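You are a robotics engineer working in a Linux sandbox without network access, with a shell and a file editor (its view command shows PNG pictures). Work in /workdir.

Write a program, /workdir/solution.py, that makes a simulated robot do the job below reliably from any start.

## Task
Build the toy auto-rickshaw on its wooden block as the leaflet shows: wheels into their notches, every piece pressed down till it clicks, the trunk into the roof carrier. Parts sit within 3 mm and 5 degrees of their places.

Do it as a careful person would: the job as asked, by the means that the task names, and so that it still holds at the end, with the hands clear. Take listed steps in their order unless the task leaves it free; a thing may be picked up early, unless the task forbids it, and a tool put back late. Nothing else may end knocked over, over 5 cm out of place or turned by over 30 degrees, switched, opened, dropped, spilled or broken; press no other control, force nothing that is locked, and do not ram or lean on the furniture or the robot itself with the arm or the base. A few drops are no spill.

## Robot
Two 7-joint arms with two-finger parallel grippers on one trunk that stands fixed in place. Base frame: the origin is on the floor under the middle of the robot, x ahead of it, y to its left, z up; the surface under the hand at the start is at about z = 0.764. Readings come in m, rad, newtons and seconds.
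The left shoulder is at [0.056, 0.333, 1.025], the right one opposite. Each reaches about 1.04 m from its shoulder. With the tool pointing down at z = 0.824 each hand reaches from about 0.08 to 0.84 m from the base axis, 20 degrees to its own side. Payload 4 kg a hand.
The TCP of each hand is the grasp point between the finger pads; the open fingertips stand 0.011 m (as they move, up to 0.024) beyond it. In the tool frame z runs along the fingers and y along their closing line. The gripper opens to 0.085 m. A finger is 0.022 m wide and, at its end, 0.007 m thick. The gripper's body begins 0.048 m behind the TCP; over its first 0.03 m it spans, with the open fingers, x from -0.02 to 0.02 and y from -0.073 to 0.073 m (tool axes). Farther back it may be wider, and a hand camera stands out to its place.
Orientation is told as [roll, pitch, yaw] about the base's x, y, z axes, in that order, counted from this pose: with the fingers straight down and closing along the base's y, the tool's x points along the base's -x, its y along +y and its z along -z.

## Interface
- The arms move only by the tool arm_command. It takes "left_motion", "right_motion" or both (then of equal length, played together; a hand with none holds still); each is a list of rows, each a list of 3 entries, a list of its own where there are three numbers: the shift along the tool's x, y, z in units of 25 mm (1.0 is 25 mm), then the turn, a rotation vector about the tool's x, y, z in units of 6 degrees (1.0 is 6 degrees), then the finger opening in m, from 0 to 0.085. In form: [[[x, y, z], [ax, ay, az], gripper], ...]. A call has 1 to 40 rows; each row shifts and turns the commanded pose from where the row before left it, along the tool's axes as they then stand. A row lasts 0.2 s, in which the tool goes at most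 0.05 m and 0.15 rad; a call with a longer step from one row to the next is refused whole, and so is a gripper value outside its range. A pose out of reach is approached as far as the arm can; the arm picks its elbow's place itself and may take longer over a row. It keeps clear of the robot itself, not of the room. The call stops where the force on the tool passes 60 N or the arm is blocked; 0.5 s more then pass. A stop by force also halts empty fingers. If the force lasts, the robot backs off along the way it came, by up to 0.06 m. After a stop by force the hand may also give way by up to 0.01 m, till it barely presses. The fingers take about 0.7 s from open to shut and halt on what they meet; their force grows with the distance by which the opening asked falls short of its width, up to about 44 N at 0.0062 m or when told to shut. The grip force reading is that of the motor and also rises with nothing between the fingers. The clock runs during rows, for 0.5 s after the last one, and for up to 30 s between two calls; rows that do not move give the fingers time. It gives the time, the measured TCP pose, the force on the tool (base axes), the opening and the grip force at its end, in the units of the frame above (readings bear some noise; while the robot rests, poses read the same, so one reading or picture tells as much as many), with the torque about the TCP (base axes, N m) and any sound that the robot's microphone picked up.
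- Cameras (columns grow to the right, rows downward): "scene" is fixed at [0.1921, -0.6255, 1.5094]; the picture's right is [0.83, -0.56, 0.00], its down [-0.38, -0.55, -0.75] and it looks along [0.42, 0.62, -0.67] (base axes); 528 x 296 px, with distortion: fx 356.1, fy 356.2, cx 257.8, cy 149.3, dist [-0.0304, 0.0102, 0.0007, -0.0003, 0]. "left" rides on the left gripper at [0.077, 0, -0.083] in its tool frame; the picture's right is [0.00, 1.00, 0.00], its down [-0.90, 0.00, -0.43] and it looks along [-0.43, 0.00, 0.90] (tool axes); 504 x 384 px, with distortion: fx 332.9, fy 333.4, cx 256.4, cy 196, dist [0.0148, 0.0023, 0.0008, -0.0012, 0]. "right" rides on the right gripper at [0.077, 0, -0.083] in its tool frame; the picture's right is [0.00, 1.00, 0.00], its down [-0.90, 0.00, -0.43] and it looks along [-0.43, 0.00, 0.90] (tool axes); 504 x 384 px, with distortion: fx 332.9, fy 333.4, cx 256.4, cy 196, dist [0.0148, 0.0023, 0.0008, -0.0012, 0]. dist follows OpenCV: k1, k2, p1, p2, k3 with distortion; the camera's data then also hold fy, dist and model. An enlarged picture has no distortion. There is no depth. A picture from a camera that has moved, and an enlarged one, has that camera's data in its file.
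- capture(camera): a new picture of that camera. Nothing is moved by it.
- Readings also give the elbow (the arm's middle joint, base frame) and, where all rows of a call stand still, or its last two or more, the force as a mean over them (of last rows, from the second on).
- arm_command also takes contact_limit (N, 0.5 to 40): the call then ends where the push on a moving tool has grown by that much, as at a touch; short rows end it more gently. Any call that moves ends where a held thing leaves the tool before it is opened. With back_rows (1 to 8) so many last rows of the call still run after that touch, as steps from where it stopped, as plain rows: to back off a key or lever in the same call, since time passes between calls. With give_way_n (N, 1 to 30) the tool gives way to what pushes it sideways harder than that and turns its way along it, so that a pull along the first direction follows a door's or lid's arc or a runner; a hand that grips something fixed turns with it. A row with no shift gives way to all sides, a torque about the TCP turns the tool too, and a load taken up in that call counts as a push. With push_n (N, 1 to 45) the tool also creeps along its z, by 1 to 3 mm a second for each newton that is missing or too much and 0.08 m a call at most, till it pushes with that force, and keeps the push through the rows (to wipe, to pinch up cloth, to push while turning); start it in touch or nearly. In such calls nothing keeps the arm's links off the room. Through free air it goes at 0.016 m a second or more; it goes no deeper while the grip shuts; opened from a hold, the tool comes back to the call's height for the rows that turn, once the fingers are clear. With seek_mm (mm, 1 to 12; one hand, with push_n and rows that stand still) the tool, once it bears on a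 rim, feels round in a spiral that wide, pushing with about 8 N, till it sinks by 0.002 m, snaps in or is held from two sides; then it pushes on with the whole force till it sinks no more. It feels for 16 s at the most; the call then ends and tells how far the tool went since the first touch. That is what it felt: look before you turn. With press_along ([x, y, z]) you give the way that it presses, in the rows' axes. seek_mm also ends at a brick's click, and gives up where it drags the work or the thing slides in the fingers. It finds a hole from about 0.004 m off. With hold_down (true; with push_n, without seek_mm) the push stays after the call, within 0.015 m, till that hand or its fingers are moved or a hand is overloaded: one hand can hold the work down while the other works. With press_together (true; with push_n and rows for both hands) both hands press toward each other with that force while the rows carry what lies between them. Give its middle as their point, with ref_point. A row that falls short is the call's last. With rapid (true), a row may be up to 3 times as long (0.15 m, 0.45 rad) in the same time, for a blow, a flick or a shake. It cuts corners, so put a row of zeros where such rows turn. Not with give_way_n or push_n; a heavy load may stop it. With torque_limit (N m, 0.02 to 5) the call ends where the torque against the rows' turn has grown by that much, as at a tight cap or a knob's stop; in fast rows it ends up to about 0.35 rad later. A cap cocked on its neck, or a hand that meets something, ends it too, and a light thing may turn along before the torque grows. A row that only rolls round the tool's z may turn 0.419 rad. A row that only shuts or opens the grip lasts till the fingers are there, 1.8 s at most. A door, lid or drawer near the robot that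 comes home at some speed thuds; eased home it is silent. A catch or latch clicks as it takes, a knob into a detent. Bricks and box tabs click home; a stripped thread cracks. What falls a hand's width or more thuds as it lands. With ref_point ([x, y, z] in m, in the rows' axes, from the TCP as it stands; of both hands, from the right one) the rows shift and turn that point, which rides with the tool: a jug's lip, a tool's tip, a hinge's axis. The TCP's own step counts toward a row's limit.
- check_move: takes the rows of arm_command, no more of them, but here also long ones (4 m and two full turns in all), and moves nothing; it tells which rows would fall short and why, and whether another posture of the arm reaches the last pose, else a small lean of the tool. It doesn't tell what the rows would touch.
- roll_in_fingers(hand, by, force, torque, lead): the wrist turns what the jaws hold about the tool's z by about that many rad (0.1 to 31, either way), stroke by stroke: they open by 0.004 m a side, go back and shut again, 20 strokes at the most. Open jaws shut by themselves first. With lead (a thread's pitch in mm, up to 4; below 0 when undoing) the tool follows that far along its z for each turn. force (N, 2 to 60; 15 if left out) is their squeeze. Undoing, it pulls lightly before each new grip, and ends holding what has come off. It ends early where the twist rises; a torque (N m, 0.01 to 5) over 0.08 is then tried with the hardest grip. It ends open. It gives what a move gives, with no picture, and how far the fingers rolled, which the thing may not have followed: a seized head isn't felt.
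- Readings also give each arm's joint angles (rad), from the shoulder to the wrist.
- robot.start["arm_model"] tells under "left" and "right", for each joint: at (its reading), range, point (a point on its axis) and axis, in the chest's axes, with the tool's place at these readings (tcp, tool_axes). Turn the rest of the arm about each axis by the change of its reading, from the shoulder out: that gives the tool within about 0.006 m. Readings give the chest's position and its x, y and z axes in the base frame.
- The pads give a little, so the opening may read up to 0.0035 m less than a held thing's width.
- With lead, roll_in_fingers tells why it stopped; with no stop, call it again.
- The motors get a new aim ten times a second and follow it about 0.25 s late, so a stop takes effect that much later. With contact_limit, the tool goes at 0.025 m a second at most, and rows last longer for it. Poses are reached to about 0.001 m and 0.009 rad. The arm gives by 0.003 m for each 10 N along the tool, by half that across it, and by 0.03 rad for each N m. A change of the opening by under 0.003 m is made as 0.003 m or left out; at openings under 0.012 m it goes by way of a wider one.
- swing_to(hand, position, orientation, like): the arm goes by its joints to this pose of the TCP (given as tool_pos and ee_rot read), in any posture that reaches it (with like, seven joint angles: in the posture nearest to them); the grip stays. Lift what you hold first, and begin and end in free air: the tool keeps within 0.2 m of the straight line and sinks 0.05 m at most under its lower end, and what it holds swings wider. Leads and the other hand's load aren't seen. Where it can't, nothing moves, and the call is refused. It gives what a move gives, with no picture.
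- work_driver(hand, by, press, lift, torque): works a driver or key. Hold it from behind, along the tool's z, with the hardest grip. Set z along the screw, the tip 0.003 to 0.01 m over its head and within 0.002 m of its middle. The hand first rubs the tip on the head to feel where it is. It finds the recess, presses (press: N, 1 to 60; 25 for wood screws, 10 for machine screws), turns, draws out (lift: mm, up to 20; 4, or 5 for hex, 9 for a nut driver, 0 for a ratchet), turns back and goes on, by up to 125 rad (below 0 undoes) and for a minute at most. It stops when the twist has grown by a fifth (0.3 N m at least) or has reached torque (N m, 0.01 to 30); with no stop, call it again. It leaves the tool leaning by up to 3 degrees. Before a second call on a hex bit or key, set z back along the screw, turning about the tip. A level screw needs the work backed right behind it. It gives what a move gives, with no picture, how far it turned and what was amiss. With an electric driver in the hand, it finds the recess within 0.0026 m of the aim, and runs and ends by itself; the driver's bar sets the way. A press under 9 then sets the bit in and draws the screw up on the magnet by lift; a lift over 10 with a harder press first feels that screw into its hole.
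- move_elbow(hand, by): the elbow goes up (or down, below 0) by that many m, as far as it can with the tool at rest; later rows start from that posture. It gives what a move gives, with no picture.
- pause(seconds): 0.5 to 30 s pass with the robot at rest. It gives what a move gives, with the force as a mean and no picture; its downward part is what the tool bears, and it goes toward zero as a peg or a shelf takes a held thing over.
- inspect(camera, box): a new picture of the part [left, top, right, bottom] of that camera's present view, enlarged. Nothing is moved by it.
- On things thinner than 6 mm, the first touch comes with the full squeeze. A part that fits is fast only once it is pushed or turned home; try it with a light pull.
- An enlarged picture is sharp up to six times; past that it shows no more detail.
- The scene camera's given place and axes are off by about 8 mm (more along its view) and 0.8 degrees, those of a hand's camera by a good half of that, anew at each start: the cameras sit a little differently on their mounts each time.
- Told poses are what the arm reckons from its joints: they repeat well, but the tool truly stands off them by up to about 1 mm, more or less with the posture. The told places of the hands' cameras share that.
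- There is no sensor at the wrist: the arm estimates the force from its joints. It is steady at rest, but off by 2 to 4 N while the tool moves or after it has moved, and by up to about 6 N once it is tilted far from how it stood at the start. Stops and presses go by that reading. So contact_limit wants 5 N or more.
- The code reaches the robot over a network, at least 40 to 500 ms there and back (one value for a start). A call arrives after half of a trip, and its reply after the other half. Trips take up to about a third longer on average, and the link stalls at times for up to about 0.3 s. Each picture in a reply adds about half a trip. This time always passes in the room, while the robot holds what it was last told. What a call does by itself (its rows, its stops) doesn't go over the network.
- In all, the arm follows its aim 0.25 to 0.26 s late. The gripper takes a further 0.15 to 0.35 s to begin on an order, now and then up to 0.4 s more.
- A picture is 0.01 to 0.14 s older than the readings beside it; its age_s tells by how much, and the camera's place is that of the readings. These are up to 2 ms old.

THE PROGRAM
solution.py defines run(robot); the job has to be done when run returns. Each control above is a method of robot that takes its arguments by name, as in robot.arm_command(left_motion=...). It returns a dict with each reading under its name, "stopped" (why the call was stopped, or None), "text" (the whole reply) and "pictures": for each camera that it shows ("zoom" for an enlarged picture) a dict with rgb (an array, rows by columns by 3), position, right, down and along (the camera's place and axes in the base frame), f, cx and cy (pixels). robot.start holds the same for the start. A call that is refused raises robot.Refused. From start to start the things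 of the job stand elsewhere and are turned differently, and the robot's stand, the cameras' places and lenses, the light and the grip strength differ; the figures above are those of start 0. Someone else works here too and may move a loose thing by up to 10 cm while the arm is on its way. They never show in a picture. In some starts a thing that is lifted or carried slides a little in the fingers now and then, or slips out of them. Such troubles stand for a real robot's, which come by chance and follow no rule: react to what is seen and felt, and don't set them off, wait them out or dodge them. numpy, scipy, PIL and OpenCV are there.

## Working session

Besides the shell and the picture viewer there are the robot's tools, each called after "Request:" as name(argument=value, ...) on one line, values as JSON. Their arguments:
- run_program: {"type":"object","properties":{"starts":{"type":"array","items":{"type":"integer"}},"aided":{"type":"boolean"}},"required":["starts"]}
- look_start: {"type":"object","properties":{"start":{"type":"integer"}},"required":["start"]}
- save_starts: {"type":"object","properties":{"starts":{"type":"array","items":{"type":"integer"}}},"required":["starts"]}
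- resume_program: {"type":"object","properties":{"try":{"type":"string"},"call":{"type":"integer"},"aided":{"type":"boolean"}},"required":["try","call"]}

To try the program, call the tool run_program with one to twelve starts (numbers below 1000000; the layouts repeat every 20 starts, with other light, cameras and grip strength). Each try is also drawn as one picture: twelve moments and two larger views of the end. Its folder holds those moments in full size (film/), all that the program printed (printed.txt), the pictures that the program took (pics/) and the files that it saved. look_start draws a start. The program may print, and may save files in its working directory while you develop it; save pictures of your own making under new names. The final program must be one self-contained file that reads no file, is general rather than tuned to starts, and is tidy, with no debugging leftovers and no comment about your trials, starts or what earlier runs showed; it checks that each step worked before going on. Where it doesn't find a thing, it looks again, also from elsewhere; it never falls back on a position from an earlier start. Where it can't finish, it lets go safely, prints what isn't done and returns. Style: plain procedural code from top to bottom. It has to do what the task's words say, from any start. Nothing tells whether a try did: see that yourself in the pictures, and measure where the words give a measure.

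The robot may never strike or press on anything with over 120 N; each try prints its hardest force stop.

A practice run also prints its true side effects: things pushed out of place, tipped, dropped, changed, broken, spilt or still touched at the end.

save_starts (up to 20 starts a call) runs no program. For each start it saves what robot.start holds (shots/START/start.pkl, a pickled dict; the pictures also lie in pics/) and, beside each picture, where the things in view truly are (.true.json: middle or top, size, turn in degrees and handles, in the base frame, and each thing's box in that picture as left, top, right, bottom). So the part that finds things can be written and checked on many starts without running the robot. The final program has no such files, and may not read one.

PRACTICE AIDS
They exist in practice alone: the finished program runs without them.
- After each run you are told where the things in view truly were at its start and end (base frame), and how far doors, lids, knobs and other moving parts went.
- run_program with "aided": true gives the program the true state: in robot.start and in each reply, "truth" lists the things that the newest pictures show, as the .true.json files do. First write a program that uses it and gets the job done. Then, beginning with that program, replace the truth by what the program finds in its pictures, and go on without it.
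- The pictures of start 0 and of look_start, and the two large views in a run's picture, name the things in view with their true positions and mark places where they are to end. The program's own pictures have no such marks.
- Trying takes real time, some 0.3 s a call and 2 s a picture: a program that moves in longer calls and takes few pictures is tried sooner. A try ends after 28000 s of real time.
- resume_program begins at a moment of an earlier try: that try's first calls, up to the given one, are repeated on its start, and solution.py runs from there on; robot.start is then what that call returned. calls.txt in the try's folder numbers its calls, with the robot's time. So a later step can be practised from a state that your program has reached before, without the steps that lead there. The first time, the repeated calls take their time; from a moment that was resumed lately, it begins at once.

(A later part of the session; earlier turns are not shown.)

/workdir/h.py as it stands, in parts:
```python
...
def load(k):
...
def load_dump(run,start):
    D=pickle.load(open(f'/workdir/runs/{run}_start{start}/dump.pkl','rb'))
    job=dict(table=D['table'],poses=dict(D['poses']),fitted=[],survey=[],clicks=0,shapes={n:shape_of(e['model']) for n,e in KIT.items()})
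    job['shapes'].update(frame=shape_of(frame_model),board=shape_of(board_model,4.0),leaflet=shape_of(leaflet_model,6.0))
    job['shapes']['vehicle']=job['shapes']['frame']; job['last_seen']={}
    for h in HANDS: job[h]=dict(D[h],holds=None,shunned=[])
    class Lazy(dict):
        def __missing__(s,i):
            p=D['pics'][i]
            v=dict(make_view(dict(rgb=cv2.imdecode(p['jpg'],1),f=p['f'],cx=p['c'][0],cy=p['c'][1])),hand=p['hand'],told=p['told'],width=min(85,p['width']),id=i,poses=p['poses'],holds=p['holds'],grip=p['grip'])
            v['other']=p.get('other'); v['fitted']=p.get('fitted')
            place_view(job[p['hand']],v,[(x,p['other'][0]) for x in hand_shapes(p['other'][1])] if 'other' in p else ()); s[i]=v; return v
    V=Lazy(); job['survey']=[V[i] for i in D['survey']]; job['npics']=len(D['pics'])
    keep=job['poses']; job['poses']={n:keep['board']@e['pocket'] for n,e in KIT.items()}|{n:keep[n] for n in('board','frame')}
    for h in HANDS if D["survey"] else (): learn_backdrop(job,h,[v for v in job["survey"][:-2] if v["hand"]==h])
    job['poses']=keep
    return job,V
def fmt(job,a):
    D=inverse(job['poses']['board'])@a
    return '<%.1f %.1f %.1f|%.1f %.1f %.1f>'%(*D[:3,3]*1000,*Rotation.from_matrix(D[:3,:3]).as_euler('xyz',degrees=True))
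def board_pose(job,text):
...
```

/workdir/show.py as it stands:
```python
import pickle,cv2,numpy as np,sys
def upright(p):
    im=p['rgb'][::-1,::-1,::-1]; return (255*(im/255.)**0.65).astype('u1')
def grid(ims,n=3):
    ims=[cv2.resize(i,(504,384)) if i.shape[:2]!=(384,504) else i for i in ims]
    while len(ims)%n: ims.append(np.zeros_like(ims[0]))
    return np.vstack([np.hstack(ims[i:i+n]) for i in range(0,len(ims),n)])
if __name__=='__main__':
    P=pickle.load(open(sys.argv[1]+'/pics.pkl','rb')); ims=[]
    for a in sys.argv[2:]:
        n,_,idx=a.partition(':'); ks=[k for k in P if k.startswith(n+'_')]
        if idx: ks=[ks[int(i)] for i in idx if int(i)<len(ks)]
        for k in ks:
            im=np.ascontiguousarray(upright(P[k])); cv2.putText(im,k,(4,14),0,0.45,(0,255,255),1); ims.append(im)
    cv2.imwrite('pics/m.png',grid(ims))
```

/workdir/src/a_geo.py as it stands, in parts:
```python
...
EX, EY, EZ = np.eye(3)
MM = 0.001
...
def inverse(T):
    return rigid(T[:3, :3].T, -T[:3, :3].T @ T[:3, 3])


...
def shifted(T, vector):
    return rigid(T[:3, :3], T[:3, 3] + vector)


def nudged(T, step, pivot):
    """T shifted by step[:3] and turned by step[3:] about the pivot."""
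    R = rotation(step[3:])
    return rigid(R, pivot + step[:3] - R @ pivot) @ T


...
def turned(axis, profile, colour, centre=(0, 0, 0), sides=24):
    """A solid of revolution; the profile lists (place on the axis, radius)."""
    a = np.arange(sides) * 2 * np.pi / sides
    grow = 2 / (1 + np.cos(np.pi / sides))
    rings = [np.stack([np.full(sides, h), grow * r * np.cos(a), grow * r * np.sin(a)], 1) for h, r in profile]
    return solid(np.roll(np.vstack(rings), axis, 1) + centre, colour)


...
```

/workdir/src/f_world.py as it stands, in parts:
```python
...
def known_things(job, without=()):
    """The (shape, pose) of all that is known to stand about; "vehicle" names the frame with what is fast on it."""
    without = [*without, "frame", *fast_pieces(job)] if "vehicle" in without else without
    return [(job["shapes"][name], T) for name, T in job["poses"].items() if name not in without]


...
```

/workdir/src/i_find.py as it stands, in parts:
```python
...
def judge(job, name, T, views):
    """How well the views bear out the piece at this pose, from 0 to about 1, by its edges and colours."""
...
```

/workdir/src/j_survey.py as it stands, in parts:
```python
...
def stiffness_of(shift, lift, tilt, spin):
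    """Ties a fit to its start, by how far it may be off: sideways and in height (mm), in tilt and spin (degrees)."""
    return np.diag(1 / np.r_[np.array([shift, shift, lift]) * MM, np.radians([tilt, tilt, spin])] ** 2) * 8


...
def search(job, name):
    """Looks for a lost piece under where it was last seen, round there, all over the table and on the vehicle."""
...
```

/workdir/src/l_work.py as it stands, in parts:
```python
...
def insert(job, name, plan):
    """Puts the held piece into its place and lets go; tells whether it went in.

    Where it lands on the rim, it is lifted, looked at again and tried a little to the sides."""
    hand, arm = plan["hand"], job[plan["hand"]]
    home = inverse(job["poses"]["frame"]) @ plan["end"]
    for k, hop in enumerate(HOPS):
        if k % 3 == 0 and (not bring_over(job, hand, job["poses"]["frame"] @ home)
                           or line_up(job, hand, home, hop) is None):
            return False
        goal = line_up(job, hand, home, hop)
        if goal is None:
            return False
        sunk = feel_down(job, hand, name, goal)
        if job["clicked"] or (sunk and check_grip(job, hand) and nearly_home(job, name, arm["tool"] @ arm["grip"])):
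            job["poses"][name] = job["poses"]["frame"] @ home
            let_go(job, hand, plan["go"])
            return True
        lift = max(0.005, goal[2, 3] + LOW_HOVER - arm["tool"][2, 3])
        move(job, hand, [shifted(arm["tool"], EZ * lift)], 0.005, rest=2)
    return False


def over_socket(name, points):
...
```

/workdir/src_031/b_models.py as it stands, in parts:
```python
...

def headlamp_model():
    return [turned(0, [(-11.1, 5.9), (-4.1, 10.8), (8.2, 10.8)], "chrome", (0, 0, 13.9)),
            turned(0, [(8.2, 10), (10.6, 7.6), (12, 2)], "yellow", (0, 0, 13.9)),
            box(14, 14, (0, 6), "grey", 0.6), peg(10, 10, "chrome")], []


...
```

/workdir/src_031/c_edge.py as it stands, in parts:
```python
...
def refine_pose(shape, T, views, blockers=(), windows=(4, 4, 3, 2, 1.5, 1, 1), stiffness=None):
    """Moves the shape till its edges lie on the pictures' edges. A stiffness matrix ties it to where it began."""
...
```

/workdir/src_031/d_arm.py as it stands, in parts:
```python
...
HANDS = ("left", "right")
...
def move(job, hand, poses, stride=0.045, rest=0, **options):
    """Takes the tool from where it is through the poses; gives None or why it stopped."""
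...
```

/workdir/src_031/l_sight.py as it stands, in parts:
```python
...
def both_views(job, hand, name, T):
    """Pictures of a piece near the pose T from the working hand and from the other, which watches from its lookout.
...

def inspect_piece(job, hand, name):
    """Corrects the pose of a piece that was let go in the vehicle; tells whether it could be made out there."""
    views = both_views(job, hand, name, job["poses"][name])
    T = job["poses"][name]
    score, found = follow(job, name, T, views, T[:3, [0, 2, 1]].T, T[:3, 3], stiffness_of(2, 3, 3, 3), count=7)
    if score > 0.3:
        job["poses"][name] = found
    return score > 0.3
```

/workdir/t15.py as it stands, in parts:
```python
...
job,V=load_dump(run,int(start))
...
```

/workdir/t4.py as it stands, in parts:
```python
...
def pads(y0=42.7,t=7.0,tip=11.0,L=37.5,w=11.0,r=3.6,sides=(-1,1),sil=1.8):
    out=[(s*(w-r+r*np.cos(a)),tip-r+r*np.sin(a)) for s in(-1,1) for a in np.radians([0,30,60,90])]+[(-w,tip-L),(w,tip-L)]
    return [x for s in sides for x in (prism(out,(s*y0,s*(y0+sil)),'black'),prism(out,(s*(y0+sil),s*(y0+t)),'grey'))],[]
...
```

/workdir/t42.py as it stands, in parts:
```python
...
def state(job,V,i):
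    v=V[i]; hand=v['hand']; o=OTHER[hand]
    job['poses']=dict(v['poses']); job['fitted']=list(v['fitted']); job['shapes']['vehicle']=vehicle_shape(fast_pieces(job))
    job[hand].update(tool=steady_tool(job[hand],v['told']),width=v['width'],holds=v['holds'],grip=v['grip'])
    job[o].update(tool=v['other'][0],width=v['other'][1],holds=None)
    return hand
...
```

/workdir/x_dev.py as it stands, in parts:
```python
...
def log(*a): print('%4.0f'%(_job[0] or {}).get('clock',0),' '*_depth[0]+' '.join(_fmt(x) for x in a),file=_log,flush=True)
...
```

Request:
resume_program(try="031_start310", call=625)

```text
start 310: the program ran to its end; ended at 2258 s after 532 calls; force stops 0; side effects: none; picture: runs/032_start310/film.png
truly, at the start (base frame, m): rear axle middle [0.685, -0.029, 0.797], turned -90.0 degrees; front wheel middle [0.734, -0.132, 0.797], turned 177.0 degrees; toy trunk middle [0.585, -0.47, 0.793], turned -90.0 degrees; toy floor middle [0.49, 0.18, 0.798], turned -90.0 degrees; front mudguard middle [0.668, 0.07, 0.794], turned 130.0 degrees; toy headlamp middle [0.605, 0.089, 0.789], turned -90.0 degrees; passenger seat middle [0.605, 0.282, 0.804], turned -90.0 degrees; driver seat middle [0.605, 0.2, 0.788], turned -90.0 degrees; toy handlebar middle [0.605, 0.145, 0.806], turned -90.0 degrees; front cowl middle [0.783, -0.392, 0.772], turned -3.0 degrees; toy windscreen middle [0.665, -0.325, 0.796], turned -90.0 degrees; rear shell middle [0.665, -0.459, 0.821], turned -90.0 degrees; grille door middle [0.71, 0.26, 0.817], turned -90.0 degrees; grille door middle [0.67, 0.26, 0.817], turned -90.0 degrees; toy canopy middle [0.49, -0.373, 0.792], turned -90.0 degrees; roof carrier middle [0.631, -0.182, 0.783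], turned -63.0 degrees
truly, at the end (base frame, m): rear axle middle [0.54, -0.011, 0.8], turned -90.0 degrees; front wheel middle [0.542, -0.201, 0.8], turned 90.0 degrees; toy trunk middle [0.585, -0.47, 0.793], turned -90.0 degrees; toy floor middle [0.54, -0.061, 0.824], turned -89.0 degrees; front mudguard middle [0.542, -0.192, 0.82], turned -89.0 degrees; toy headlamp middle [0.542, -0.194, 0.85], turned -89.0 degrees; passenger seat middle [0.539, -0.018, 0.84], turned -89.0 degrees; driver seat middle [0.541, -0.103, 0.824], turned -89.0 degrees; toy handlebar middle [0.541, -0.126, 0.841], turned 91.0 degrees; front cowl middle [0.783, -0.392, 0.772], turned -3.0 degrees; toy windscreen middle [0.665, -0.325, 0.796], turned -90.0 degrees; rear shell middle [0.665, -0.459, 0.821], turned -90.0 degrees; grille door middle [0.71, 0.26, 0.817], turned -90.0 degrees; grille door middle [0.67, 0.26, 0.817], turned -90.0 degrees; toy canopy middle [0.49, -0.373, 0.792], turned -90.0 degrees; roof carrier middle [0.631, -0.182, 0.783], turned -63.0 degrees
```

```bash
cd /workdir && cut -c1-190 runs/032_start310/log.txt | grep -v "check_grip\|track" | head -60
```

```text
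1391 == headlamp call 597 rss 185 frame [540 -94.2 804]
1413   study headlamp v3.. True 0.75 <-242.2 90.6 -0.8|168.9 -2.3 161.5>
1413  search headlamp -> True
1413  PLAN headlamp <-242.2 90.6 -0.8|168.9 -2.3 161.5> NONE
1413  SHOVE None
1413  PLAN handlebar <-239.9 64.7 -24.8|0.0 -0.0 -0.1> l w10 come22 go22 tilt 0>0 tip(0 0 30) lean0 1s
1454  pick_up handlebar -> True
1460     ! stopped in row 11 (left hand): the force on the tool changed by as much as was asked; the commanded pose now lies on the row's lin
1460   lower {contact_limit:6} at [-384.8, -60.2, -27.1] F [-0.4, 0.4, -2.2] w10.8 
1463  put_aside left -> None
1488   study handlebar v10.. True 0.85 <-355.3 -60.3 -17.7|0.0 -0.3 0.1>
1488  search handlebar -> True
1510   study headlamp v16.. True 0.752 <-242.4 90.8 -0.8|168.8 -1.6 161.4>
1510  search headlamp -> True
1510  PLAN headlamp <-242.4 90.8 -0.8|168.8 -1.6 161.4> r w14 come26 go0 tilt 48>60 tip(9 0 -3) lean0 HANDOVER <8.4 128.5 88.2|0.0 75.0 170.1> 5s
1538  pick_up headlamp -> True
1545  hold_out headlamp -> True
1546  PLAN headlamp <10.0 129.3 88.0|0.4 75.3 170.5> l w22 come34 go34 tilt 45>30 tip(4 0 10) lean0 0s
1564  pick_up headlamp -> True
1583   lower {contact_limit:10} at [0.8, -0.0, 8.9] F [-0.4, -0.1, 4.8] w22.1 
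1592   lower {contact_limit:10} at [0.8, 0.4, 8.4] F [0.4, 1.4, 8.1] w22.1 
1604   lower {contact_limit:10} at [0.8, 2.1, 8.8] F [-0.8, 1.6, 4.3] w22.1 
1617   lower {contact_limit:10} at [1.2, -1.9, 6.7] F [0.1, 0.5, 3.8] w21.6 
1625   lower {contact_limit:10} at [-0.4, 1.0, 8.7] F [-2.0, 0.3, 7.8] w21.6 
1636   lower {contact_limit:10} at [2.5, -0.7, 7.5] F [-0.3, 1.2, 4.5] w21.6 
1652   lower {contact_limit:10} at [-0.3, -1.1, 8.6] F [-3.0, 0.3, 6.3] w21.6 
1662   lower {contact_limit:10} at [1.9, 1.0, 7.8] F [-2.2, 1.3, 7.7] w21.6 
1672   lower {contact_limit:10} at [-0.0, 2.4, 9.3] F [-2.9, 1.8, 6.9] w21.6 
1689   lower {contact_limit:10} at [-1.4, -0.1, 9.0] F [-1.0, 0.5, 7.1] w21.6 
1699   lower {contact_limit:10} at [0.3, -2.3, 9.2] F [-1.8, -0.2, 7.0] w21.6 
1710   lower {contact_limit:10} at [2.1, -1.9, 7.4] F [-1.6, 0.7, 5.9] w21.6 
1726   lower {contact_limit:10} at [4.4, 0.7, 6.6] F [-1.7, 1.2, 4.2] w21.6 
1736   lower {contact_limit:10} at [2.3, 2.9, 7.8] F [-1.4, 1.1, 6.6] w21.6 
1739  insert headlamp -> False
1747     ! stopped in row 10 (left hand): the force on the tool changed by as much as was asked; the commanded pose now lies on the row's lin
1747   lower {contact_limit:6} at [-348.7, 30.6, -52.1] F [-1.3, 0.6, 0.6] w21.6 
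1751  put_aside left -> None
1775   study headlamp v104.. True 0.751 <-249.6 34.3 -17.8|74.9 -2.5 -9.6>
1775  search headlamp -> True
1775  PLAN headlamp <-249.6 34.3 -17.8|74.9 -2.5 -9.6> l w23 come35 go35 tilt 15>60 tip(0 -3 12) lean0 STOP <-205.0 14.2 -17.7|0.0 0.0 90.0> 0s
1797  pick_up headlamp -> True
1810     ! stopped in row 12 (left hand): the force on the tool changed by as much as was asked; the commanded pose now lies on the row's lin
1810   lower {contact_limit:5} at [-306.9, 18.5, -52.8] F [-1.4, -0.1, -1.2] w22.8 
1814  set_down headlamp -> True
1814  PLAN headlamp <-208.7 18.1 -17.7|0.0 0.0 88.9> r w22 come34 go34 tilt 0>0 tip(2 0 3) lean0 0s
1839  pick_up headlamp -> True
1855   lower {contact_limit:10} at [-0.1, 0.2, 6.7] F [-1.4, 0.8, 6.4] w21.1 
1864   lower {contact_limit:10} at [-0.3, 0.3, 6.6] F [-0.3, 0.1, 6.2] w21.1 
1873   lower {contact_limit:10} at [-0.3, 2.2, 6.9] F [-0.8, 0.5, 8.0] w21.1 
1888   lower {contact_limit:10} at [-0.2, -1.2, 5.9] F [0.2, 1.9, 6.4] w21.1 
1897   lower {contact_limit:10} at [-1.7, 1.1, 7.5] F [-1.9, -0.1, 7.9] w21.1 
1905   lower {contact_limit:10} at [0.8, -0.7, 6.1] F [0.0, 0.3, 5.5] w21.1 
1920     ! stopped in row 8 (right hand): the force on the tool changed by as much as was asked; the commanded pose now lies on the row's lin
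1920   lower {contact_limit:10} at [-1.6, -0.7, 8.0] F [1.3, 1.5, 1.2] w21.1 
1921   push_down {} at [-1.7, -0.4, 7.9] F [0.5, 0.9, 4.7] w21.1 
1929     ! stopped in row 8 (right hand): the force on the tool changed by as much as was asked; the commanded pose now lies on the row's lin
1929   lower {contact_limit:10} at [0.8, 1.3, 7.2] F [0.3, 1.4, 2.1] w21.1 
1937     ! stopped in row 9 (right hand): the force on the tool changed by as much as was asked; the commanded pose now lies on the row's lin
1937   lower {contact_limit:10} at [-1.5, 2.7, 7.7] F [1.2, 0.5, 1.9] w21.1 
1939   push_down {} at [-1.5, 2.9, 7.6] F [0.8, 0.3, 5.0] w21.1 
```

```bash
cd /workdir && cut -c1-150 runs/032_start310/log.txt | grep -v "stopped in" | sed -n '/^1564/,$p' | awk 'NR<14 || ($1>1835)' | head -90
```

```text
1564  pick_up headlamp -> True
1573   check_grip v27 v28 0.57 (0.2 -0.1 0.1|0.0 0.4 -0.0) | l25 0.00(0.4 0.7 0.0) r26 0.80(0.5 1.4 1.0)
1577   check_grip v31 v32 0.57 (-0.1 -0.2 -0.0|0.0 0.3 0.0) | l29 0.00(0.6 1.0 -0.0) r30 0.79(0.4 1.4 1.0)
1583   lower {contact_limit:10} at [0.8, -0.0, 8.9] F [-0.4, -0.1, 4.8] w22.1 
1586   check_grip v35 v36 0.63 (-0.1 0.1 -0.3|0.1 0.3 0.0) | l33 0.00(1.0 1.0 0.0) r34 0.78(0.6 1.1 1.0)
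1592   lower {contact_limit:10} at [0.8, 0.4, 8.4] F [0.4, 1.4, 8.1] w22.1 
1597   check_grip v39 v40 0.60 (-0.1 0.2 0.3|0.0 0.3 0.0) | l37 0.00(1.1 1.7 0.0) r38 0.70(1.1 1.4 1.0)
1604   lower {contact_limit:10} at [0.8, 2.1, 8.8] F [-0.8, 1.6, 4.3] w22.1 
1607   check_grip v43 v44 0.63 (-1.1 -0.4 -0.4|0.0 2.6 0.0) | l41 0.00(1.4 1.2 0.0) r42 0.67(0.4 0.5 0.3)
1611   check_grip v47 v48 0.62 (0.1 0.1 0.1|-0.0 -0.0 0.0) | l45 0.00(1.5 1.2 -0.0) r46 0.68(1.2 1.4 0.8)
1617   lower {contact_limit:10} at [1.2, -1.9, 6.7] F [0.1, 0.5, 3.8] w21.6 
1619   check_grip v51 v52 0.66 (0.1 -0.2 0.4|-0.1 0.0 0.1) | l49 0.00(1.2 1.1 -0.0) r50 0.68(0.7 1.0 0.3)
1625   lower {contact_limit:10} at [-0.4, 1.0, 8.7] F [-2.0, 0.3, 7.8] w21.6 
1839  pick_up headlamp -> True
1844   check_grip v115 v116 0.56 (0.1 0.1 -0.1|0.0 -0.3 -0.1) | r113 0.51(-2.1 -0.7 0.0) l114 0.79(-0.2 -0.2 -0.1)
1848   check_grip v119 v120 0.56 (0.1 -0.0 0.2|-0.0 -0.6 -0.0) | r117 0.50(0.1 0.2 0.0) l118 0.78(-0.0 -0.4 -0.3)
1855   lower {contact_limit:10} at [-0.1, 0.2, 6.7] F [-1.4, 0.8, 6.4] w21.1 
1858   check_grip v123 v124 0.55 (0.1 -0.0 -0.2|0.0 -0.0 -0.0) | r121 0.50(0.2 0.1 0.0) l122 0.78(-0.1 -0.4 -0.3)
1864   lower {contact_limit:10} at [-0.3, 0.3, 6.6] F [-0.3, 0.1, 6.2] w21.1 
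1867   check_grip v127 v128 0.55 (-0.0 0.0 0.1|0.1 -0.1 0.0) | r125 0.49(0.1 -0.1 0.0) l126 0.78(-0.1 -0.3 -0.3)
1873   lower {contact_limit:10} at [-0.3, 2.2, 6.9] F [-0.8, 0.5, 8.0] w21.1 
1878   check_grip v131 v132 0.59 (-0.1 0.0 0.0|0.1 0.1 -0.0) | r129 0.52(-0.3 -0.1 0.0) l130 0.79(-0.2 -0.2 -0.2)
1882   check_grip v135 v136 0.58 (0.1 -0.0 -0.2|-0.0 -0.1 0.0) | r133 0.49(-0.2 0.3 0.0) l134 0.78(0.0 -0.5 -0.2)
1888   lower {contact_limit:10} at [-0.2, -1.2, 5.9] F [0.2, 1.9, 6.4] w21.1 
1890   check_grip v139 v140 0.57 (0.1 0.0 -0.1|0.0 0.0 0.0) | r137 0.51(-0.1 -0.1 0.0) l138 0.78(0.0 -0.5 -0.2)
1897   lower {contact_limit:10} at [-1.7, 1.1, 7.5] F [-1.9, -0.1, 7.9] w21.1 
1899   check_grip v143 v144 0.55 (0.0 -0.0 0.1|-0.0 -0.1 0.0) | r141 0.54(0.2 -0.4 0.0) l142 0.78(-0.1 -0.2 -0.3)
1905   lower {contact_limit:10} at [0.8, -0.7, 6.1] F [0.0, 0.3, 5.5] w21.1 
1910   check_grip v147 v148 0.57 (-0.0 0.0 0.0|0.0 -0.1 0.0) | r145 0.52(0.0 0.1 0.0) l146 0.79(-0.1 -0.3 -0.1)
1914   check_grip v151 v152 0.58 (-0.0 -0.0 0.2|0.0 -0.2 0.0) | r149 0.53(-0.2 0.1 0.0) l150 0.78(-0.0 -0.3 -0.3)
1920   lower {contact_limit:10} at [-1.6, -0.7, 8.0] F [1.3, 1.5, 1.2] w21.1 
1921   push_down {} at [-1.7, -0.4, 7.9] F [0.5, 0.9, 4.7] w21.1 
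1923   check_grip v155 v156 0.54 (-0.1 0.0 -0.0|0.0 0.2 0.0) | r153 0.53(0.1 -0.2 0.0) l154 0.78(-0.1 -0.2 -0.2)
1929   lower {contact_limit:10} at [0.8, 1.3, 7.2] F [0.3, 1.4, 2.1] w21.1 
1930   check_grip v159 v160 0.56 (0.1 0.0 -0.1|0.0 -0.1 0.0) | r157 0.51(-0.1 0.2 0.0) l158 0.78(-0.0 -0.4 -0.2)
1937   lower {contact_limit:10} at [-1.5, 2.7, 7.7] F [1.2, 0.5, 1.9] w21.1 
1939   push_down {} at [-1.5, 2.9, 7.6] F [0.8, 0.3, 5.0] w21.1 
1942   check_grip v163 v164 0.56 (0.0 0.1 -0.0|0.0 0.1 0.0) | r161 0.56(-0.0 0.0 0.0) l162 0.79(-0.0 -0.4 -0.1)
1946   check_grip v167 v168 0.56 (-0.1 -0.1 0.2|0.0 -0.2 0.0) | r165 0.54(-0.0 0.0 0.0) l166 0.78(-0.1 -0.4 -0.2)
1953   lower {contact_limit:10} at [-2.6, 0.3, 7.8] F [1.7, 1.7, 1.1] w21.1 
1954   push_down {} at [-2.5, 0.4, 7.7] F [1.1, 1.2, 4.5] w21.1 
1956   check_grip v171 v172 0.56 (0.0 0.0 -0.2|0.0 0.2 -0.0) | r169 0.54(0.1 0.1 0.0) l170 0.78(-0.0 -0.5 -0.3)
1962   lower {contact_limit:10} at [-1.4, -2.4, 7.7] F [1.5, 2.9, 1.2] w21.1 
1964   check_grip v175 v176 0.56 (-0.1 0.0 0.2|0.0 -0.1 0.0) | r173 0.52(-0.1 0.2 0.0) l174 0.78(0.0 -0.6 -0.3)
1971   lower {contact_limit:10} at [1.3, -2.9, 3.9] F [0.0, 1.8, 1.7] w21.1 
1972   push_down {} at [1.3, -3.0, 3.6] F [-0.5, 1.2, 4.8] w21.1 
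1973   check_grip v179 v180 0.54 (0.0 -0.0 -0.1|0.0 -0.0 -0.0) | r177 0.46(0.3 -0.4 0.0) l178 0.77(0.0 -0.2 -0.3)
1979   check_grip v183 v184 0.58 (-0.1 0.1 0.1|0.1 0.1 0.0) | r181 0.54(-0.1 0.2 0.0) l182 0.79(-0.0 -0.5 -0.1)
1983   check_grip v187 v188 0.58 (0.1 -0.0 -0.1|-0.0 -0.2 0.0) | r185 0.46(0.1 0.1 0.0) l186 0.78(-0.0 -0.5 -0.2)
1990   lower {contact_limit:10} at [2.4, -0.4, 6.3] F [-0.9, 0.7, 7.2] w21.1 
1994   check_grip v191 v192 0.57 (-0.0 -0.0 0.0|0.0 0.0 -0.0) | r189 0.47(0.3 0.0 0.0) l190 0.79(-0.1 -0.3 -0.2)
2000   lower {contact_limit:10} at [2.4, 3.1, 6.6] F [-0.4, -0.2, 7.7] w21.1 
2003  insert headlamp -> False
2010   lower {contact_limit:6} at [-348.0, 30.3, -53.5] F [0.4, 1.7, 1.6] w21.1 
2013  put_aside right -> None
2043   study headlamp v196.. True 0.735 <-250.4 33.9 -17.6|0.2 -0.5 -2.0>
2043  search headlamp -> True
2066   study right door v202.. True 0.706 <-352.9 135.1 -24.5|0.0 -0.0 -0.8>
2066  search right door -> True
2095   study handlebar v208.. True 0.85 <-358.1 -54.8 -17.5|0.1 0.1 -0.8>
2095  search handlebar -> True
2131   study left door v214.. True 0.636 <-352.6 175.5 -24.9|0.0 0.1 -0.8>
2131  search left door -> True
2131  PLAN headlamp <-250.4 33.9 -17.6|0.2 -0.5 -2.0> r w22 come34 go34 tilt 15>15 tip(1 0 9) lean0 0s
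2146   track v220 0.79 (0.3 0.0 0.0|0.1 0.1 -0.8)
2153  pick_up headlamp -> True
2157   check_grip v223 v224 0.55 (-1.6 0.1 -1.3|0.0 2.0 -0.1) | r221 0.53(-1.1 0.2 0.0) l222 0.77(0.2 -0.4 0.3)
2162   check_grip v227 v228 0.64 (0.6 0.1 0.1|0.0 -2.4 -0.2) | r225 0.39(0.1 -0.0 0.0) l226 0.76(0.2 -0.3 0.2)
2168   lower {contact_limit:10} at [0.5, -0.3, 3.0] F [1.1, 1.4, 0.8] w21.6 
2169   push_down {} at [0.5, 0.4, 1.6] F [0.7, 1.9, 1.2] w21.6 
2171   push_down {} at [0.5, 0.4, 1.4] F [-0.1, 1.6, 4.3] w21.6 
2171   check_grip v231 v232 0.62 (0.1 -0.1 0.2|0.0 0.1 -0.1) | r229 0.33(0.1 -0.1 0.0) l230 0.76(0.3 -0.1 0.1)
2176  insert headlamp -> True
2176  inspect_piece v235 v236 0.60 (0.7 0.3 1.6|0.1 -1.0 0.1) | r233 0.71(-0.3 -0.1 0.0) l234 0.77(0.3 -0.2 0.2)
2192   lower {contact_limit:8} at [-73.4, 1.1, 32.6] F [-1.6, 0.1, 0.8] w0.0 
2193   press_home {push_n:12} at [-73.1, 1.1, 32.4] F [-4.9, 2.7, 12.1] w0.0 clock: 2193.2 left_tool_pos: [0.5398, -0.0216, 0.8608] left_ee_rot: [0.00
2203   lower {contact_limit:8} at [98.5, 1.3, 60.9] F [0.2, 2.3, -0.4] w0.0 
2211  press_home headlamp -> right
2211 fit_piece headlamp -> True
2211 == handlebar call 1103 rss 269 frame [540 -94.7 804]
2211  PLAN handlebar <-358.1 -54.8 -17.5|0.1 0.1 -0.8> l w10 come22 go22 tilt 0>0 tip(0 0 30) lean0 0s
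2220   track v237 0.84 (1.1 1.7 -0.0|-0.2 0.2 -0.2)
2227  pick_up handlebar -> True
2234   check_grip v240 v241 0.79 (-0.1 -0.2 -0.9|0.1 0.1 -0.1) | l238 0.71(1.2 -0.5 0.0) r239 0.78(-0.4 0.8 1.4)
2240   check_grip v244 v245 0.75 (0.2 0.0 -0.1|0.1 0.0 -0.1) | l242 0.68(0.1 0.1 0.0) r243 0.78(-0.5 0.8 1.2)
2247   lower {contact_limit:10} at [0.2, 0.1, 3.5] F [1.4, -1.1, -1.0] w10.8 
2249   push_down {} at [0.2, 0.1, 1.7] F [-0.3, -1.4, 1.4] w10.8 
2250   push_down {} at [0.2, 0.1, 1.6] F [-1.2, -0.2, 6.9] w10.8 
2252     !  heard: snap
2252   push_down {} at [0.1, -0.0, 0.6] F [-1.3, 1.5, 10.0] w10.8 
```

```bash
cd /workdir && export OMP_NUM_THREADS=1 && cat t15.py; sed -n '/^1775/,/^1844/p' runs/032_start310/log.txt | cut -c1-170 | grep -v "stopped in"; ls runs/032_start310
```

```text
from h import *
run,start=sys.argv[1:3]
job,V=load_dump(run,int(start))
ims=[]
for a in sys.argv[3:]:
    i,*nm=a.split(':'); v=V[int(i)]
    items=[]
    if 'h' in nm:
        items=[(job['shapes'][v['holds']],steady_tool(job[v['hand']],v['told'])@v['grip'])] if v['holds'] else [(job['shapes'][v['other'][2]],v['other'][0]@v['other'][3])]
    items+=[(job['shapes'][n],v['poses'][n]) for n in job['shapes'] if n in v['poses'] and any(x in n for x in nm if x!='h')]
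    im=draw(v,items); cv2.putText(im,str(i),(5,20),0,0.6,(0,0,255),2); ims.append(im)
n=3 if len(ims)>4 else 2
while len(ims)%n: ims.append(np.zeros_like(ims[0]))
ims=[cv2.resize(i,(504,383)) for i in ims]
cv2.imwrite('pics/t.png',np.vstack([np.hstack(ims[k:k+n]) for k in range(0,len(ims),n)]))
1775   study headlamp v104.. True 0.751 <-249.6 34.3 -17.8|74.9 -2.5 -9.6>
1775  search headlamp -> True
1775  PLAN headlamp <-249.6 34.3 -17.8|74.9 -2.5 -9.6> l w23 come35 go35 tilt 15>60 tip(0 -3 12) lean0 STOP <-205.0 14.2 -17.7|0.0 0.0 90.0> 0s
1790   track v107 0.69 (-0.6 0.1 -0.2|0.2 0.0 -0.1)
1797  pick_up headlamp -> True
1803   check_grip v110 v111 0.55 (0.0 0.1 -0.2|0.0 -0.0 0.1) | l108 0.54(4.1 0.9 0.0) r109 0.81(-1.5 -1.1 2.0)
1810   lower {contact_limit:5} at [-306.9, 18.5, -52.8] F [-1.4, -0.1, -1.2] w22.8 
1814  set_down headlamp -> True
1814  PLAN headlamp <-208.7 18.1 -17.7|0.0 0.0 88.9> r w22 come34 go34 tilt 0>0 tip(2 0 3) lean0 0s
1832   track v112 0.75 (0.3 0.6 0.0|0.0 0.1 -0.0)
1839  pick_up headlamp -> True
1844   check_grip v115 v116 0.56 (0.1 0.1 -0.1|0.0 -0.3 -0.1) | r113 0.51(-2.1 -0.7 0.0) l114 0.79(-0.2 -0.2 -0.1)
base.pkl
calls.txt
ck_handlebar.pkl
ck_headlamp.pkl
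dump.pkl
film
film.png
log.txt
pics
printed.txt
solution.py
```

```bash
cd /workdir && export OMP_NUM_THREADS=1 && python - <<'EOF'
# allow dumps of resumed runs (no survey): take the colour tables from base.pkl
s=open('h.py').read()
if 'base.pkl' not in s:
    s=s.replace("    job['poses']=keep\n","    job['poses']=keep\n    if not D['survey']:\n        b=pickle.load(open(f'/workdir/runs/{run}_start{start}/base.pkl','rb'))\n        for h in HANDS: job[h]['evidence']=b[h]\n")
    open('h.py','w').write(s)
EOF
python t15.py 032 310 31:h 32:h 29:h:frame 119:h 120:h 117:h:frame
```

```text
(no output)
```

View /workdir/pics/t.png

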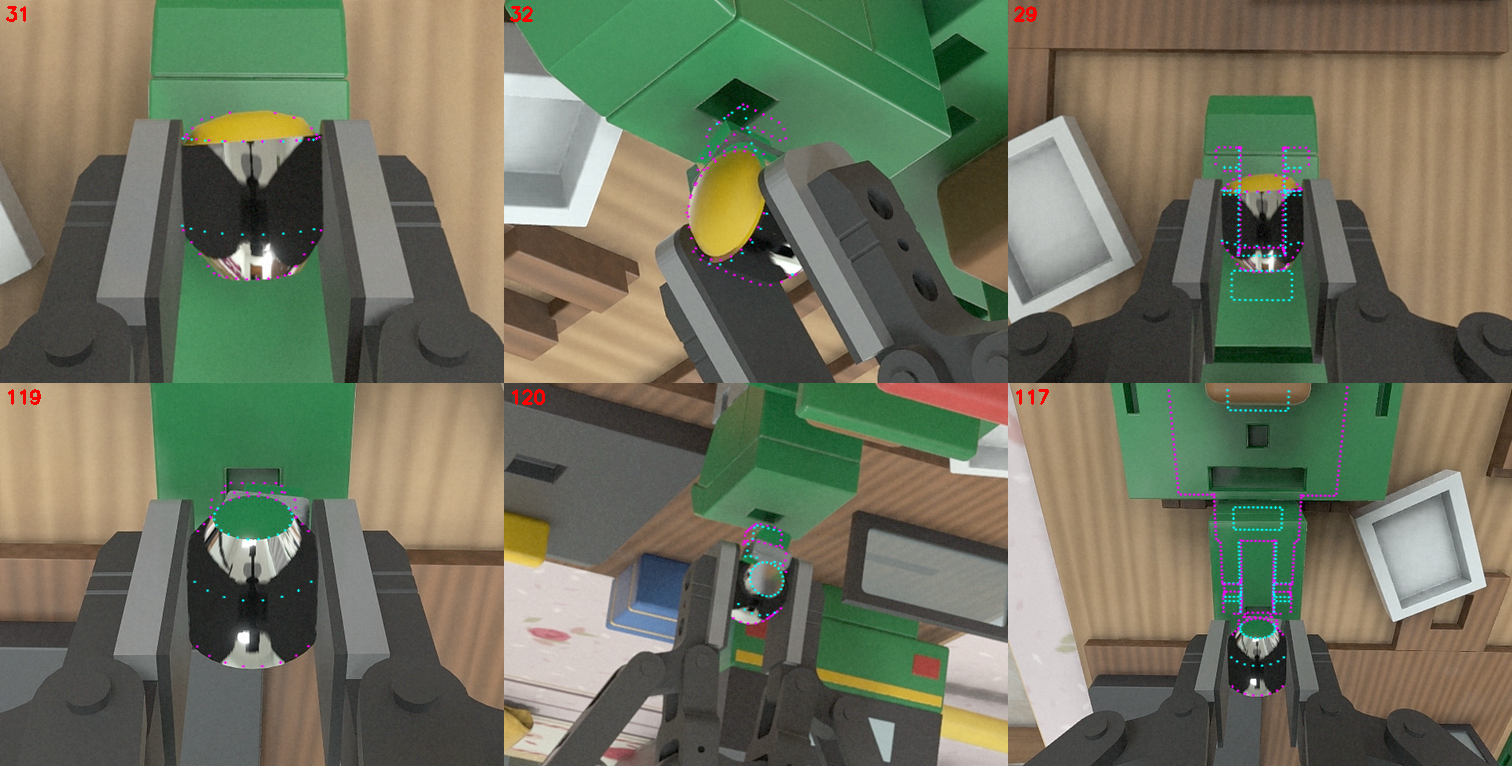

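```bash
cd /workdir && export OMP_NUM_THREADS=1 && python - <<'EOF'
import glob,re,collections
H=collections.defaultdict(list)
for f in sorted(glob.glob('runs/02[6-9]_start*/log.txt')+glob.glob('runs/031_start*/log.txt')):
    name=None;n=0;prev=None
    for l in open(f):
        m=re.search(r'PLAN (.*?) <(.*?)> (\w) w(\d+).*tilt (\S+)',l)
        if m: name=m[1]; n=0; plan=(f.split('/')[1],l.split()[0],m[2],m[4],m[5]); ws=[]
        if re.search(r' (lower|move) \{contact_limit:10\}',l): n+=1; ws.append(l.split()[-1])
        m=re.search(r' insert .* -> (\w+)',l)
        if m and n: H[name].append((n,m[1],plan,ws[0]))
for k,v in H.items(): print(k,len(v),sorted(collections.Counter(x[0] for x in v).items()))
for x in H['headlamp']:
    if x[0]>1 or not re.match(r'-18[45]',x[2][2]): print(x)
EOF
sed -n 150,156p src/b_models.py
```

```text
floor 48 [(1, 48)]
mudguard 50 [(1, 49), (9, 1)]
driver seat 49 [(1, 47), (2, 1), (4, 1)]
passenger seat 48 [(1, 47), (3, 1)]
headlamp 49 [(1, 46), (2, 2), (14, 1)]
handlebar 48 [(1, 48)]
rear shell 48 [(1, 47), (2, 1)]
cowl 49 [(1, 48), (3, 1)]
windscreen 48 [(1, 48)]
right door 48 [(1, 42), (2, 4), (4, 1), (14, 1)]
left door 47 [(1, 41), (2, 2), (3, 1), (5, 1), (6, 1), (7, 1)]
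canopy 49 [(1, 45), (2, 2), (7, 1), (8, 1)]
roof carrier 47 [(1, 36), (2, 4), (3, 1), (4, 2), (5, 1), (7, 1), (14, 2)]
(1, 'True', ('026_start163', '781', '-204.5 -33.0 -13.9|89.7 -90.0 0.0', '22', '45>45'), 'w22.0')
(2, 'True', ('026_start228', '840', '-377.2 23.7 -17.0|8.0 0.7 7.3', '22', '8>0'), 'w21.6')
(14, 'False', ('026_start230', '752', '-185.0 65.0 -25.0|-0.0 -0.0 0.0', '22', '0>0'), 'w21.6')
(1, 'True', ('026_start230', '971', '-369.7 -80.0 -17.9|-75.2 -2.4 -0.9', '23', '15>60'), 'w22.8')
(2, 'True', ('027_start239', '549', '-184.8 65.1 -25.0|-0.0 -0.0 0.0', '22', '0>0'), 'w21.5')
(1, 'True', ('028_start243', '793', '57.1 188.5 -21.9|129.9 -90.0 0.0', '22', '45>45'), 'w21.6')
(1, 'True', ('028_start248', '665', '-434.8 -50.8 -34.3|-76.1 -2.2 59.8', '23', '31>45'), 'w22.8')
    "mudguard": piece(mudguard_model, (66, 0, 0.2), (-195.1, 145, TRAY_TOP),
                      [(1, (-9, 47.5), 35.7, (0, 35)), (2, (10, 44), 35.7, (0, 35)), (2, 8, 20, (-7.3, 35))]),
    "headlamp": piece(headlamp_model, (97.9, 0, 35.4), (-185, 65, TRAY_TOP),
                      [(1, (-4, 8), 21.6, (13, 15)), (0, (-11.1, 12), 6, (11, 17)), (1, 13, 14, (0, 4)),
                       (2, 8, 6, (-7.3, 24.7))]),
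    "driver seat": piece(driver_seat_model, (7, 0, 10), (-295, 65, TRAY_TOP),
                         [(0, 24, 26, (4, 20)), (1, 16, 33.8, (4, 20)), (2, 14, 20, (-7.3, 24))], HALF_TURN),
```

```bash
cd /workdir && export OMP_NUM_THREADS=1 && cat > t61.py <<'EOF'
# t61.py RUN START [n]: judge against the lamp's roll for its check_grips
from t42 import *
import h as H
for spec in sys.argv[1:]:
    run,st,every=spec.split(','); job,V=load_dump(run,int(st)); name=None; k=0
    for l in open(f'runs/{run}_start{st}/log.txt'):
        m=re.match(r' *(\d+) +check_grip v(\d+) v(\d+) ',l)
        if not m or V[int(m[2])]['holds']!='headlamp': V.clear(); continue
        k+=1
        if k%int(every)!=1%int(every): continue
        i=int(m[2]); hand=state(job,V,i-2); q=[V[i-2],V[i-1],V[i],V[i+1]]; H.picture_of=lambda *a:q.pop(0)
        arm=job[hand]; views=both_views(job,hand,'headlamp',arm['tool']@arm['grip']); T=arm['tool']@arm['grip']; sh=job['shapes']['headlamp']
        R=np.kron(np.eye(2), arm["tool"][:3, :3]); stiff = R @ np.diag(8 / np.r_[np.full(3, MM), np.radians([0.7, 1.5, 0.7])] ** 2) @ R.T
        row=[]
        for a in range(-20,21,4):
            U=T@nudged(np.eye(4),np.r_[0,0,0,np.radians(a),0,0],np.array([0,0,13.9])*MM)
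            U=refine_pose(sh,U,views,known_things(job,['headlamp']),(3,2,1.5,1,1,0.7),stiff); row.append(judge(job,'headlamp',U,views))
        print(st,m[1],'v%d'%i,' '.join('%3d'%(100*x) for x in row),'best',-20+4*np.argmax(row),flush=True)
EOF
(python t61.py 032,310,4 026,230,5 > o0.txt 2>&1 & python t61.py 029,273,2 029,274,2 029,275,2 029,276,2 029,277,2 028,243,2 028,248,2 027,239,1 026,228,1 > o1.txt 2>&1; wait); cat o0.txt o1.txt
```

```text
310 1546 v22  30  28  31  31  40  38  36  35  33  32  34 best -4
310 1586 v35  60  59  61  57  61  61  61  62  61  62  62 best 16
310 1619 v51  67  66  68  68  67  69  70  72  70  75  73 best 16
310 1655 v67  67  67  64  67  69  70  70  71  74  73  72 best 12
310 1693 v83  66  68  67  66  67  68  69  73  73  76  73 best 16
310 1730 v99  68  68  69  69  69  69  72  72  73  75  75 best 16
310 1858 v123  54  47  48  50  55  55  55  61  66  59  59 best 12
310 1890 v139  56  53  49  55  57  58  57  62  67  60  62 best 12
310 1923 v155  54  51  52  52  56  54  54  61  64  58  59 best 12
310 1956 v171  55  51  50  51  56  56  53  60  62  60  59 best 12
310 1983 v187  55  55  53  56  57  58  57  61  64  61  60 best 12
310 2171 v231  55  54  57  66  60  61  61  66  60  59  60 best 8
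230 776 v144  56  62  59  54  51  50  47  44  44  41  39 best -16
230 813 v164  58  58  61  56  52  50  51  51  47  48  47 best -12
230 852 v184  60  59  61  56  55  52  51  51  47  46  47 best -12
230 893 v204  63  61  61  59  55  52  49  51  46  47  44 best -20
230 998 v231  50  56  56  58  64  64  64  61  63  63  63 best -4
273 398 v107  63  62  64  65  68  72  67  64  61  61  63 best 0
273 409 v115  68  63  62  67  69  70  67  63  63  63  63 best 0
274 559 v116  60  60  60  67  70  76  68  63  54  53  53 best 0
274 574 v124  63  62  61  66  70  71  69  64  62  56  54 best 0
275 534 v122  53  48  51  54  55  57  51  50  49  48  49 best 0
275 544 v130  46  47  47  49  52  54  52  52  48  48  49 best 0
276 549 v120  55  57  59  62  64  65  61  60  56  53  50 best 0
276 561 v128  60  58  62  62  64  65  64  62  60  56  56 best 0
277 570 v118  53  52  53  57  58  62  57  52  48  48  48 best 0
277 587 v126  52  57  58  58  55  60  57  56  55  52  51 best 0
243 745 v136  32  32  33  34  36  41  44  39  35  32  32 best 4
243 822 v146  51  54  52  53  54  61  66  59  50  46  49 best 4
243 836 v154  62  64  65  65  62  67  70  66  65  66  62 best 4
248 684 v140  35  36  40  45  53  60  61  52  50  47  39 best 4
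248 694 v148  33  34  34  40  44  48  47  45  47  44  45 best 0
239 565 v126  67  64  66  70  66  65  63  58  60  59  59 best -8
239 569 v130  71  66  66  70  71  65  61  57  58  60  58 best -4
239 577 v134  73  68  70  72  74  67  63  60  61  61  59 best -4
239 582 v138  70  66  66  69  68  65  62  59  60  58  58 best -20
228 737 v161  18  21  24  24  30  31  33  34  32  32  26 best 8
228 737 v161  18  21  24  24  30  31  33  34  32  32  26 best 8
228 859 v184  65  66  64  69  64  61  57  54  54  54  58 best -8
228 863 v188  68  67  67  70  65  65  61  58  60  57  58 best -8
228 871 v192  69  66  67  71  65  66  62  59  62  59  59 best -8
228 879 v196  64  61  64  66  62  61  59  54  57  59  57 best -8
```

```bash
cd /workdir && export OMP_NUM_THREADS=1 && python - <<'EOF'
def sub(p,a,b):
    s=open(p).read(); assert s.count(a)==1,(p,a,s.count(a)); open(p,'w').write(s.replace(a,b))
sub('src/l_sight.py','''def inspect_piece(''','''def check_roll(job, hand):
    """Sees how far the headlamp's round body has rolled between the pads."""
    arm, shape, fits = job[hand], job["shapes"]["headlamp"], []
    views = both_views(job, hand, "headlamp", arm["tool"] @ arm["grip"])
    for angle in np.radians(np.arange(-16, 17, 4)):
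        T = arm["tool"] @ arm["grip"] @ nudged(np.eye(4), np.r_[0, 0, 0, EX * angle], np.array(LAMP_CENTRE) * MM)
        T = refine_pose(shape, T, views, known_things(job), (3, 2, 1.5, 1, 1, 0.7), stiffness_of(1, 1, 0.7, 0.7))
        fits.append((judge(job, "headlamp", T, views) - 0.1 * abs(angle), T))
    arm["grip"] = inverse(arm["tool"]) @ max(fits, key=score_of)[1]


def inspect_piece(''')
sub('src/b_models.py','''def headlamp_model():
    return [turned(0, [(-11.1, 5.9), (-4.1, 10.8), (8.2, 10.8)], "chrome", (0, 0, 13.9)),
            turned(0, [(8.2, 10), (10.6, 7.6), (12, 2)], "yellow", (0, 0, 13.9)),''','''LAMP_CENTRE = 0, 0, 13.9


def headlamp_model():
    return [turned(0, [(-11.1, 5.9), (-4.1, 10.8), (8.2, 10.8)], "chrome", LAMP_CENTRE),
            turned(0, [(8.2, 10), (10.6, 7.6), (12, 2)], "yellow", LAMP_CENTRE),''')
sub('src/l_work.py','''        move(job, hand, [shifted(arm["tool"], EZ * lift)], 0.005, rest=2)
''','''        move(job, hand, [shifted(arm["tool"], EZ * lift)], 0.005, rest=2)
        if name == "headlamp":
            check_roll(job, hand)
''')
import glob,re
for f in sorted(glob.glob('runs/02[6-9]_start*/log.txt')+glob.glob('runs/031_start*/log.txt')):
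    seq=[]
    for l in open(f):
        m=re.search(r'PLAN (.*?) <(.*?)> (\w) w(\d+).*tilt (\S+) (tip.*?\))',l)
        if m: name=m[1]; seq=[]; plan=(f.split('/')[1],l.split()[0],m[3],m[4],m[5],m[6])
        m=re.search(r' (lower|move) \{contact_limit:10\} at \[(.*?)\]',l)
        if m: seq.append('(%s)'%m[2].replace(',',''))
        m=re.search(r' insert .* -> (\w+)',l)
        if m and len(seq)>1 and name in('roof carrier','canopy'): print(name,*plan,m[1],len(seq),*seq[:4],'..',seq[-1])
EOF
grep -n "def carrier_model" -A7 src/b_models.py; grep -n '"roof carrier": piece' -A3 src/b_models.py;  grep -n '"canopy": piece' -A3 src/b_models.py
```

```text
canopy 026_start164 873 r 10 0>0 tip(112 -0 18) True 7 (-0.5 1.3 9.3) (-0.4 0.4 9.9) (-0.9 1.8 10.5) (-0.7 -1.6 9.3) .. (-1.9 3.8 4.9)
canopy 026_start227 1224 r 10 0>0 tip(112 -0 18) True 2 (-0.4 0.5 0.6) (-0.7 0.3 1.1) .. (-0.7 0.3 1.1)
canopy 026_start227 1702 r 10 2>0 tip(112 -0 18) True 8 (-0.6 0.7 3.0) (-0.7 1.3 4.1) (-0.9 1.7 4.4) (-0.8 -0.5 3.7) .. (2.2 1.3 6.1)
roof carrier 026_start227 1905 r 54 0>0 tip(-0 0 5) False 14 (-0.7 0.5 10.8) (-0.1 -0.1 10.8) (-0.8 2.6 12.6) (-0.5 -1.7 12.5) .. (2.1 3.7 12.4)
roof carrier 026_start227 2166 r 54 0>0 tip(-0 0 5) False 14 (0.1 0.4 12.3) (-0.2 0.3 12.4) (0.6 2.2 12.7) (-0.2 -1.4 12.6) .. (1.7 3.8 12.7)
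canopy 027_start164 837 r 10 0>0 tip(112 -0 18) True 2 (-0.3 0.1 5.6) (-0.3 0.1 4.3) .. (-0.3 0.1 4.3)
roof carrier 027_start229 1125 r 54 0>0 tip(-0 0 5) True 2 (0.1 0.0 6.9) (-0.2 -0.1 6.6) .. (-0.2 -0.1 6.6)
roof carrier 027_start239 1036 l 54 15>15 tip(-0 0 8) True 4 (-0.6 -0.0 7.6) (-0.0 -0.1 7.4) (0.6 2.2 7.9) (-0.5 -1.3 6.6) .. (-0.5 -1.3 6.6)
roof carrier 028_start240 1093 r 54 14>15 tip(-0 0 8) True 2 (-0.6 -0.4 6.9) (-0.9 -0.2 6.6) .. (-0.9 -0.2 6.6)
roof carrier 028_start242 1252 r 54 13>15 tip(-0 0 8) True 5 (-1.3 0.4 7.0) (-0.3 -0.0 7.0) (-0.5 1.7 7.1) (-0.8 -0.9 7.0) .. (-1.1 1.0 6.7)
roof carrier 028_start243 1440 r 54 3>0 tip(-0 0 5) True 2 (-0.3 0.3 6.8) (0.0 -0.1 6.6) .. (0.0 -0.1 6.6)
roof carrier 028_start245 1307 r 68 0>0 tip(0 0 5) True 4 (-0.7 0.1 6.8) (-0.4 -0.4 7.2) (-0.4 2.2 7.7) (-1.1 -0.6 6.7) .. (-1.1 -0.6 6.7)
roof carrier 029_start265 912 r 68 0>0 tip(0 0 5) True 7 (0.1 0.4 6.8) (0.2 0.3 7.1) (0.0 0.7 6.9) (-0.1 -0.8 7.0) .. (-0.7 0.2 6.8)
roof carrier 029_start275 1143 r 54 0>0 tip(-0 0 5) True 3 (-0.7 0.0 7.0) (-0.4 0.2 7.0) (-2.0 0.3 6.7) .. (-2.0 0.3 6.7)
roof carrier 029_start279 1048 l 54 15>15 tip(-0 0 8) True 2 (0.3 0.1 6.9) (0.3 0.3 6.5) .. (0.3 0.3 6.5)
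100:def carrier_model():
101-    return [box(68, 54, (0, 3.8), "white"), peg(24, 20, "white"),
102-            *pair(lambda s: box((s * 28, s * 34), 54, (3.8, 13.3), "white")),
103-            *pair(lambda s: box(56, (s * 20, s * 27), (3.8, 13.3), "white"))], []
104-
105-
106-def trunk_model():
107-    return [box(54, 37.6, (0.3, 25.7), "blue", 1.6),
182:    "roof carrier": piece(carrier_model, (-65, 0, 111.2), (130, 125, TRAY_TOP),
183-                          [(1, 68, 54, (0, 13.3)), (0, 68, 54, (0, 13.3))], HALF_TURN, caught=6.8),
184-    "trunk": piece(trunk_model, (-65, 0, 115), (375, 45, TRAY_TOP),
185-                   [(1, 50, 37.8, (2, 24)), (0, 54, 34, (2, 24)), (2, 50, 34, (0, 26))], HALF_TURN, False),
179:    "canopy": piece(canopy_model, (-115, 0, 99.3), (195, -50, TRAY_TOP),
180-                    [(0, (107.6, 117.2), 38, (12, 30)), (1, (109.6, 115.2), 43.7, (12, 30)), (0, 10, 36, (-6, 0)),
181-                     (2, (-11, 153), 114, (0, 11.8))]),
182-    "roof carrier": piece(carrier_model, (-65, 0, 111.2), (130, 125, TRAY_TOP),
```

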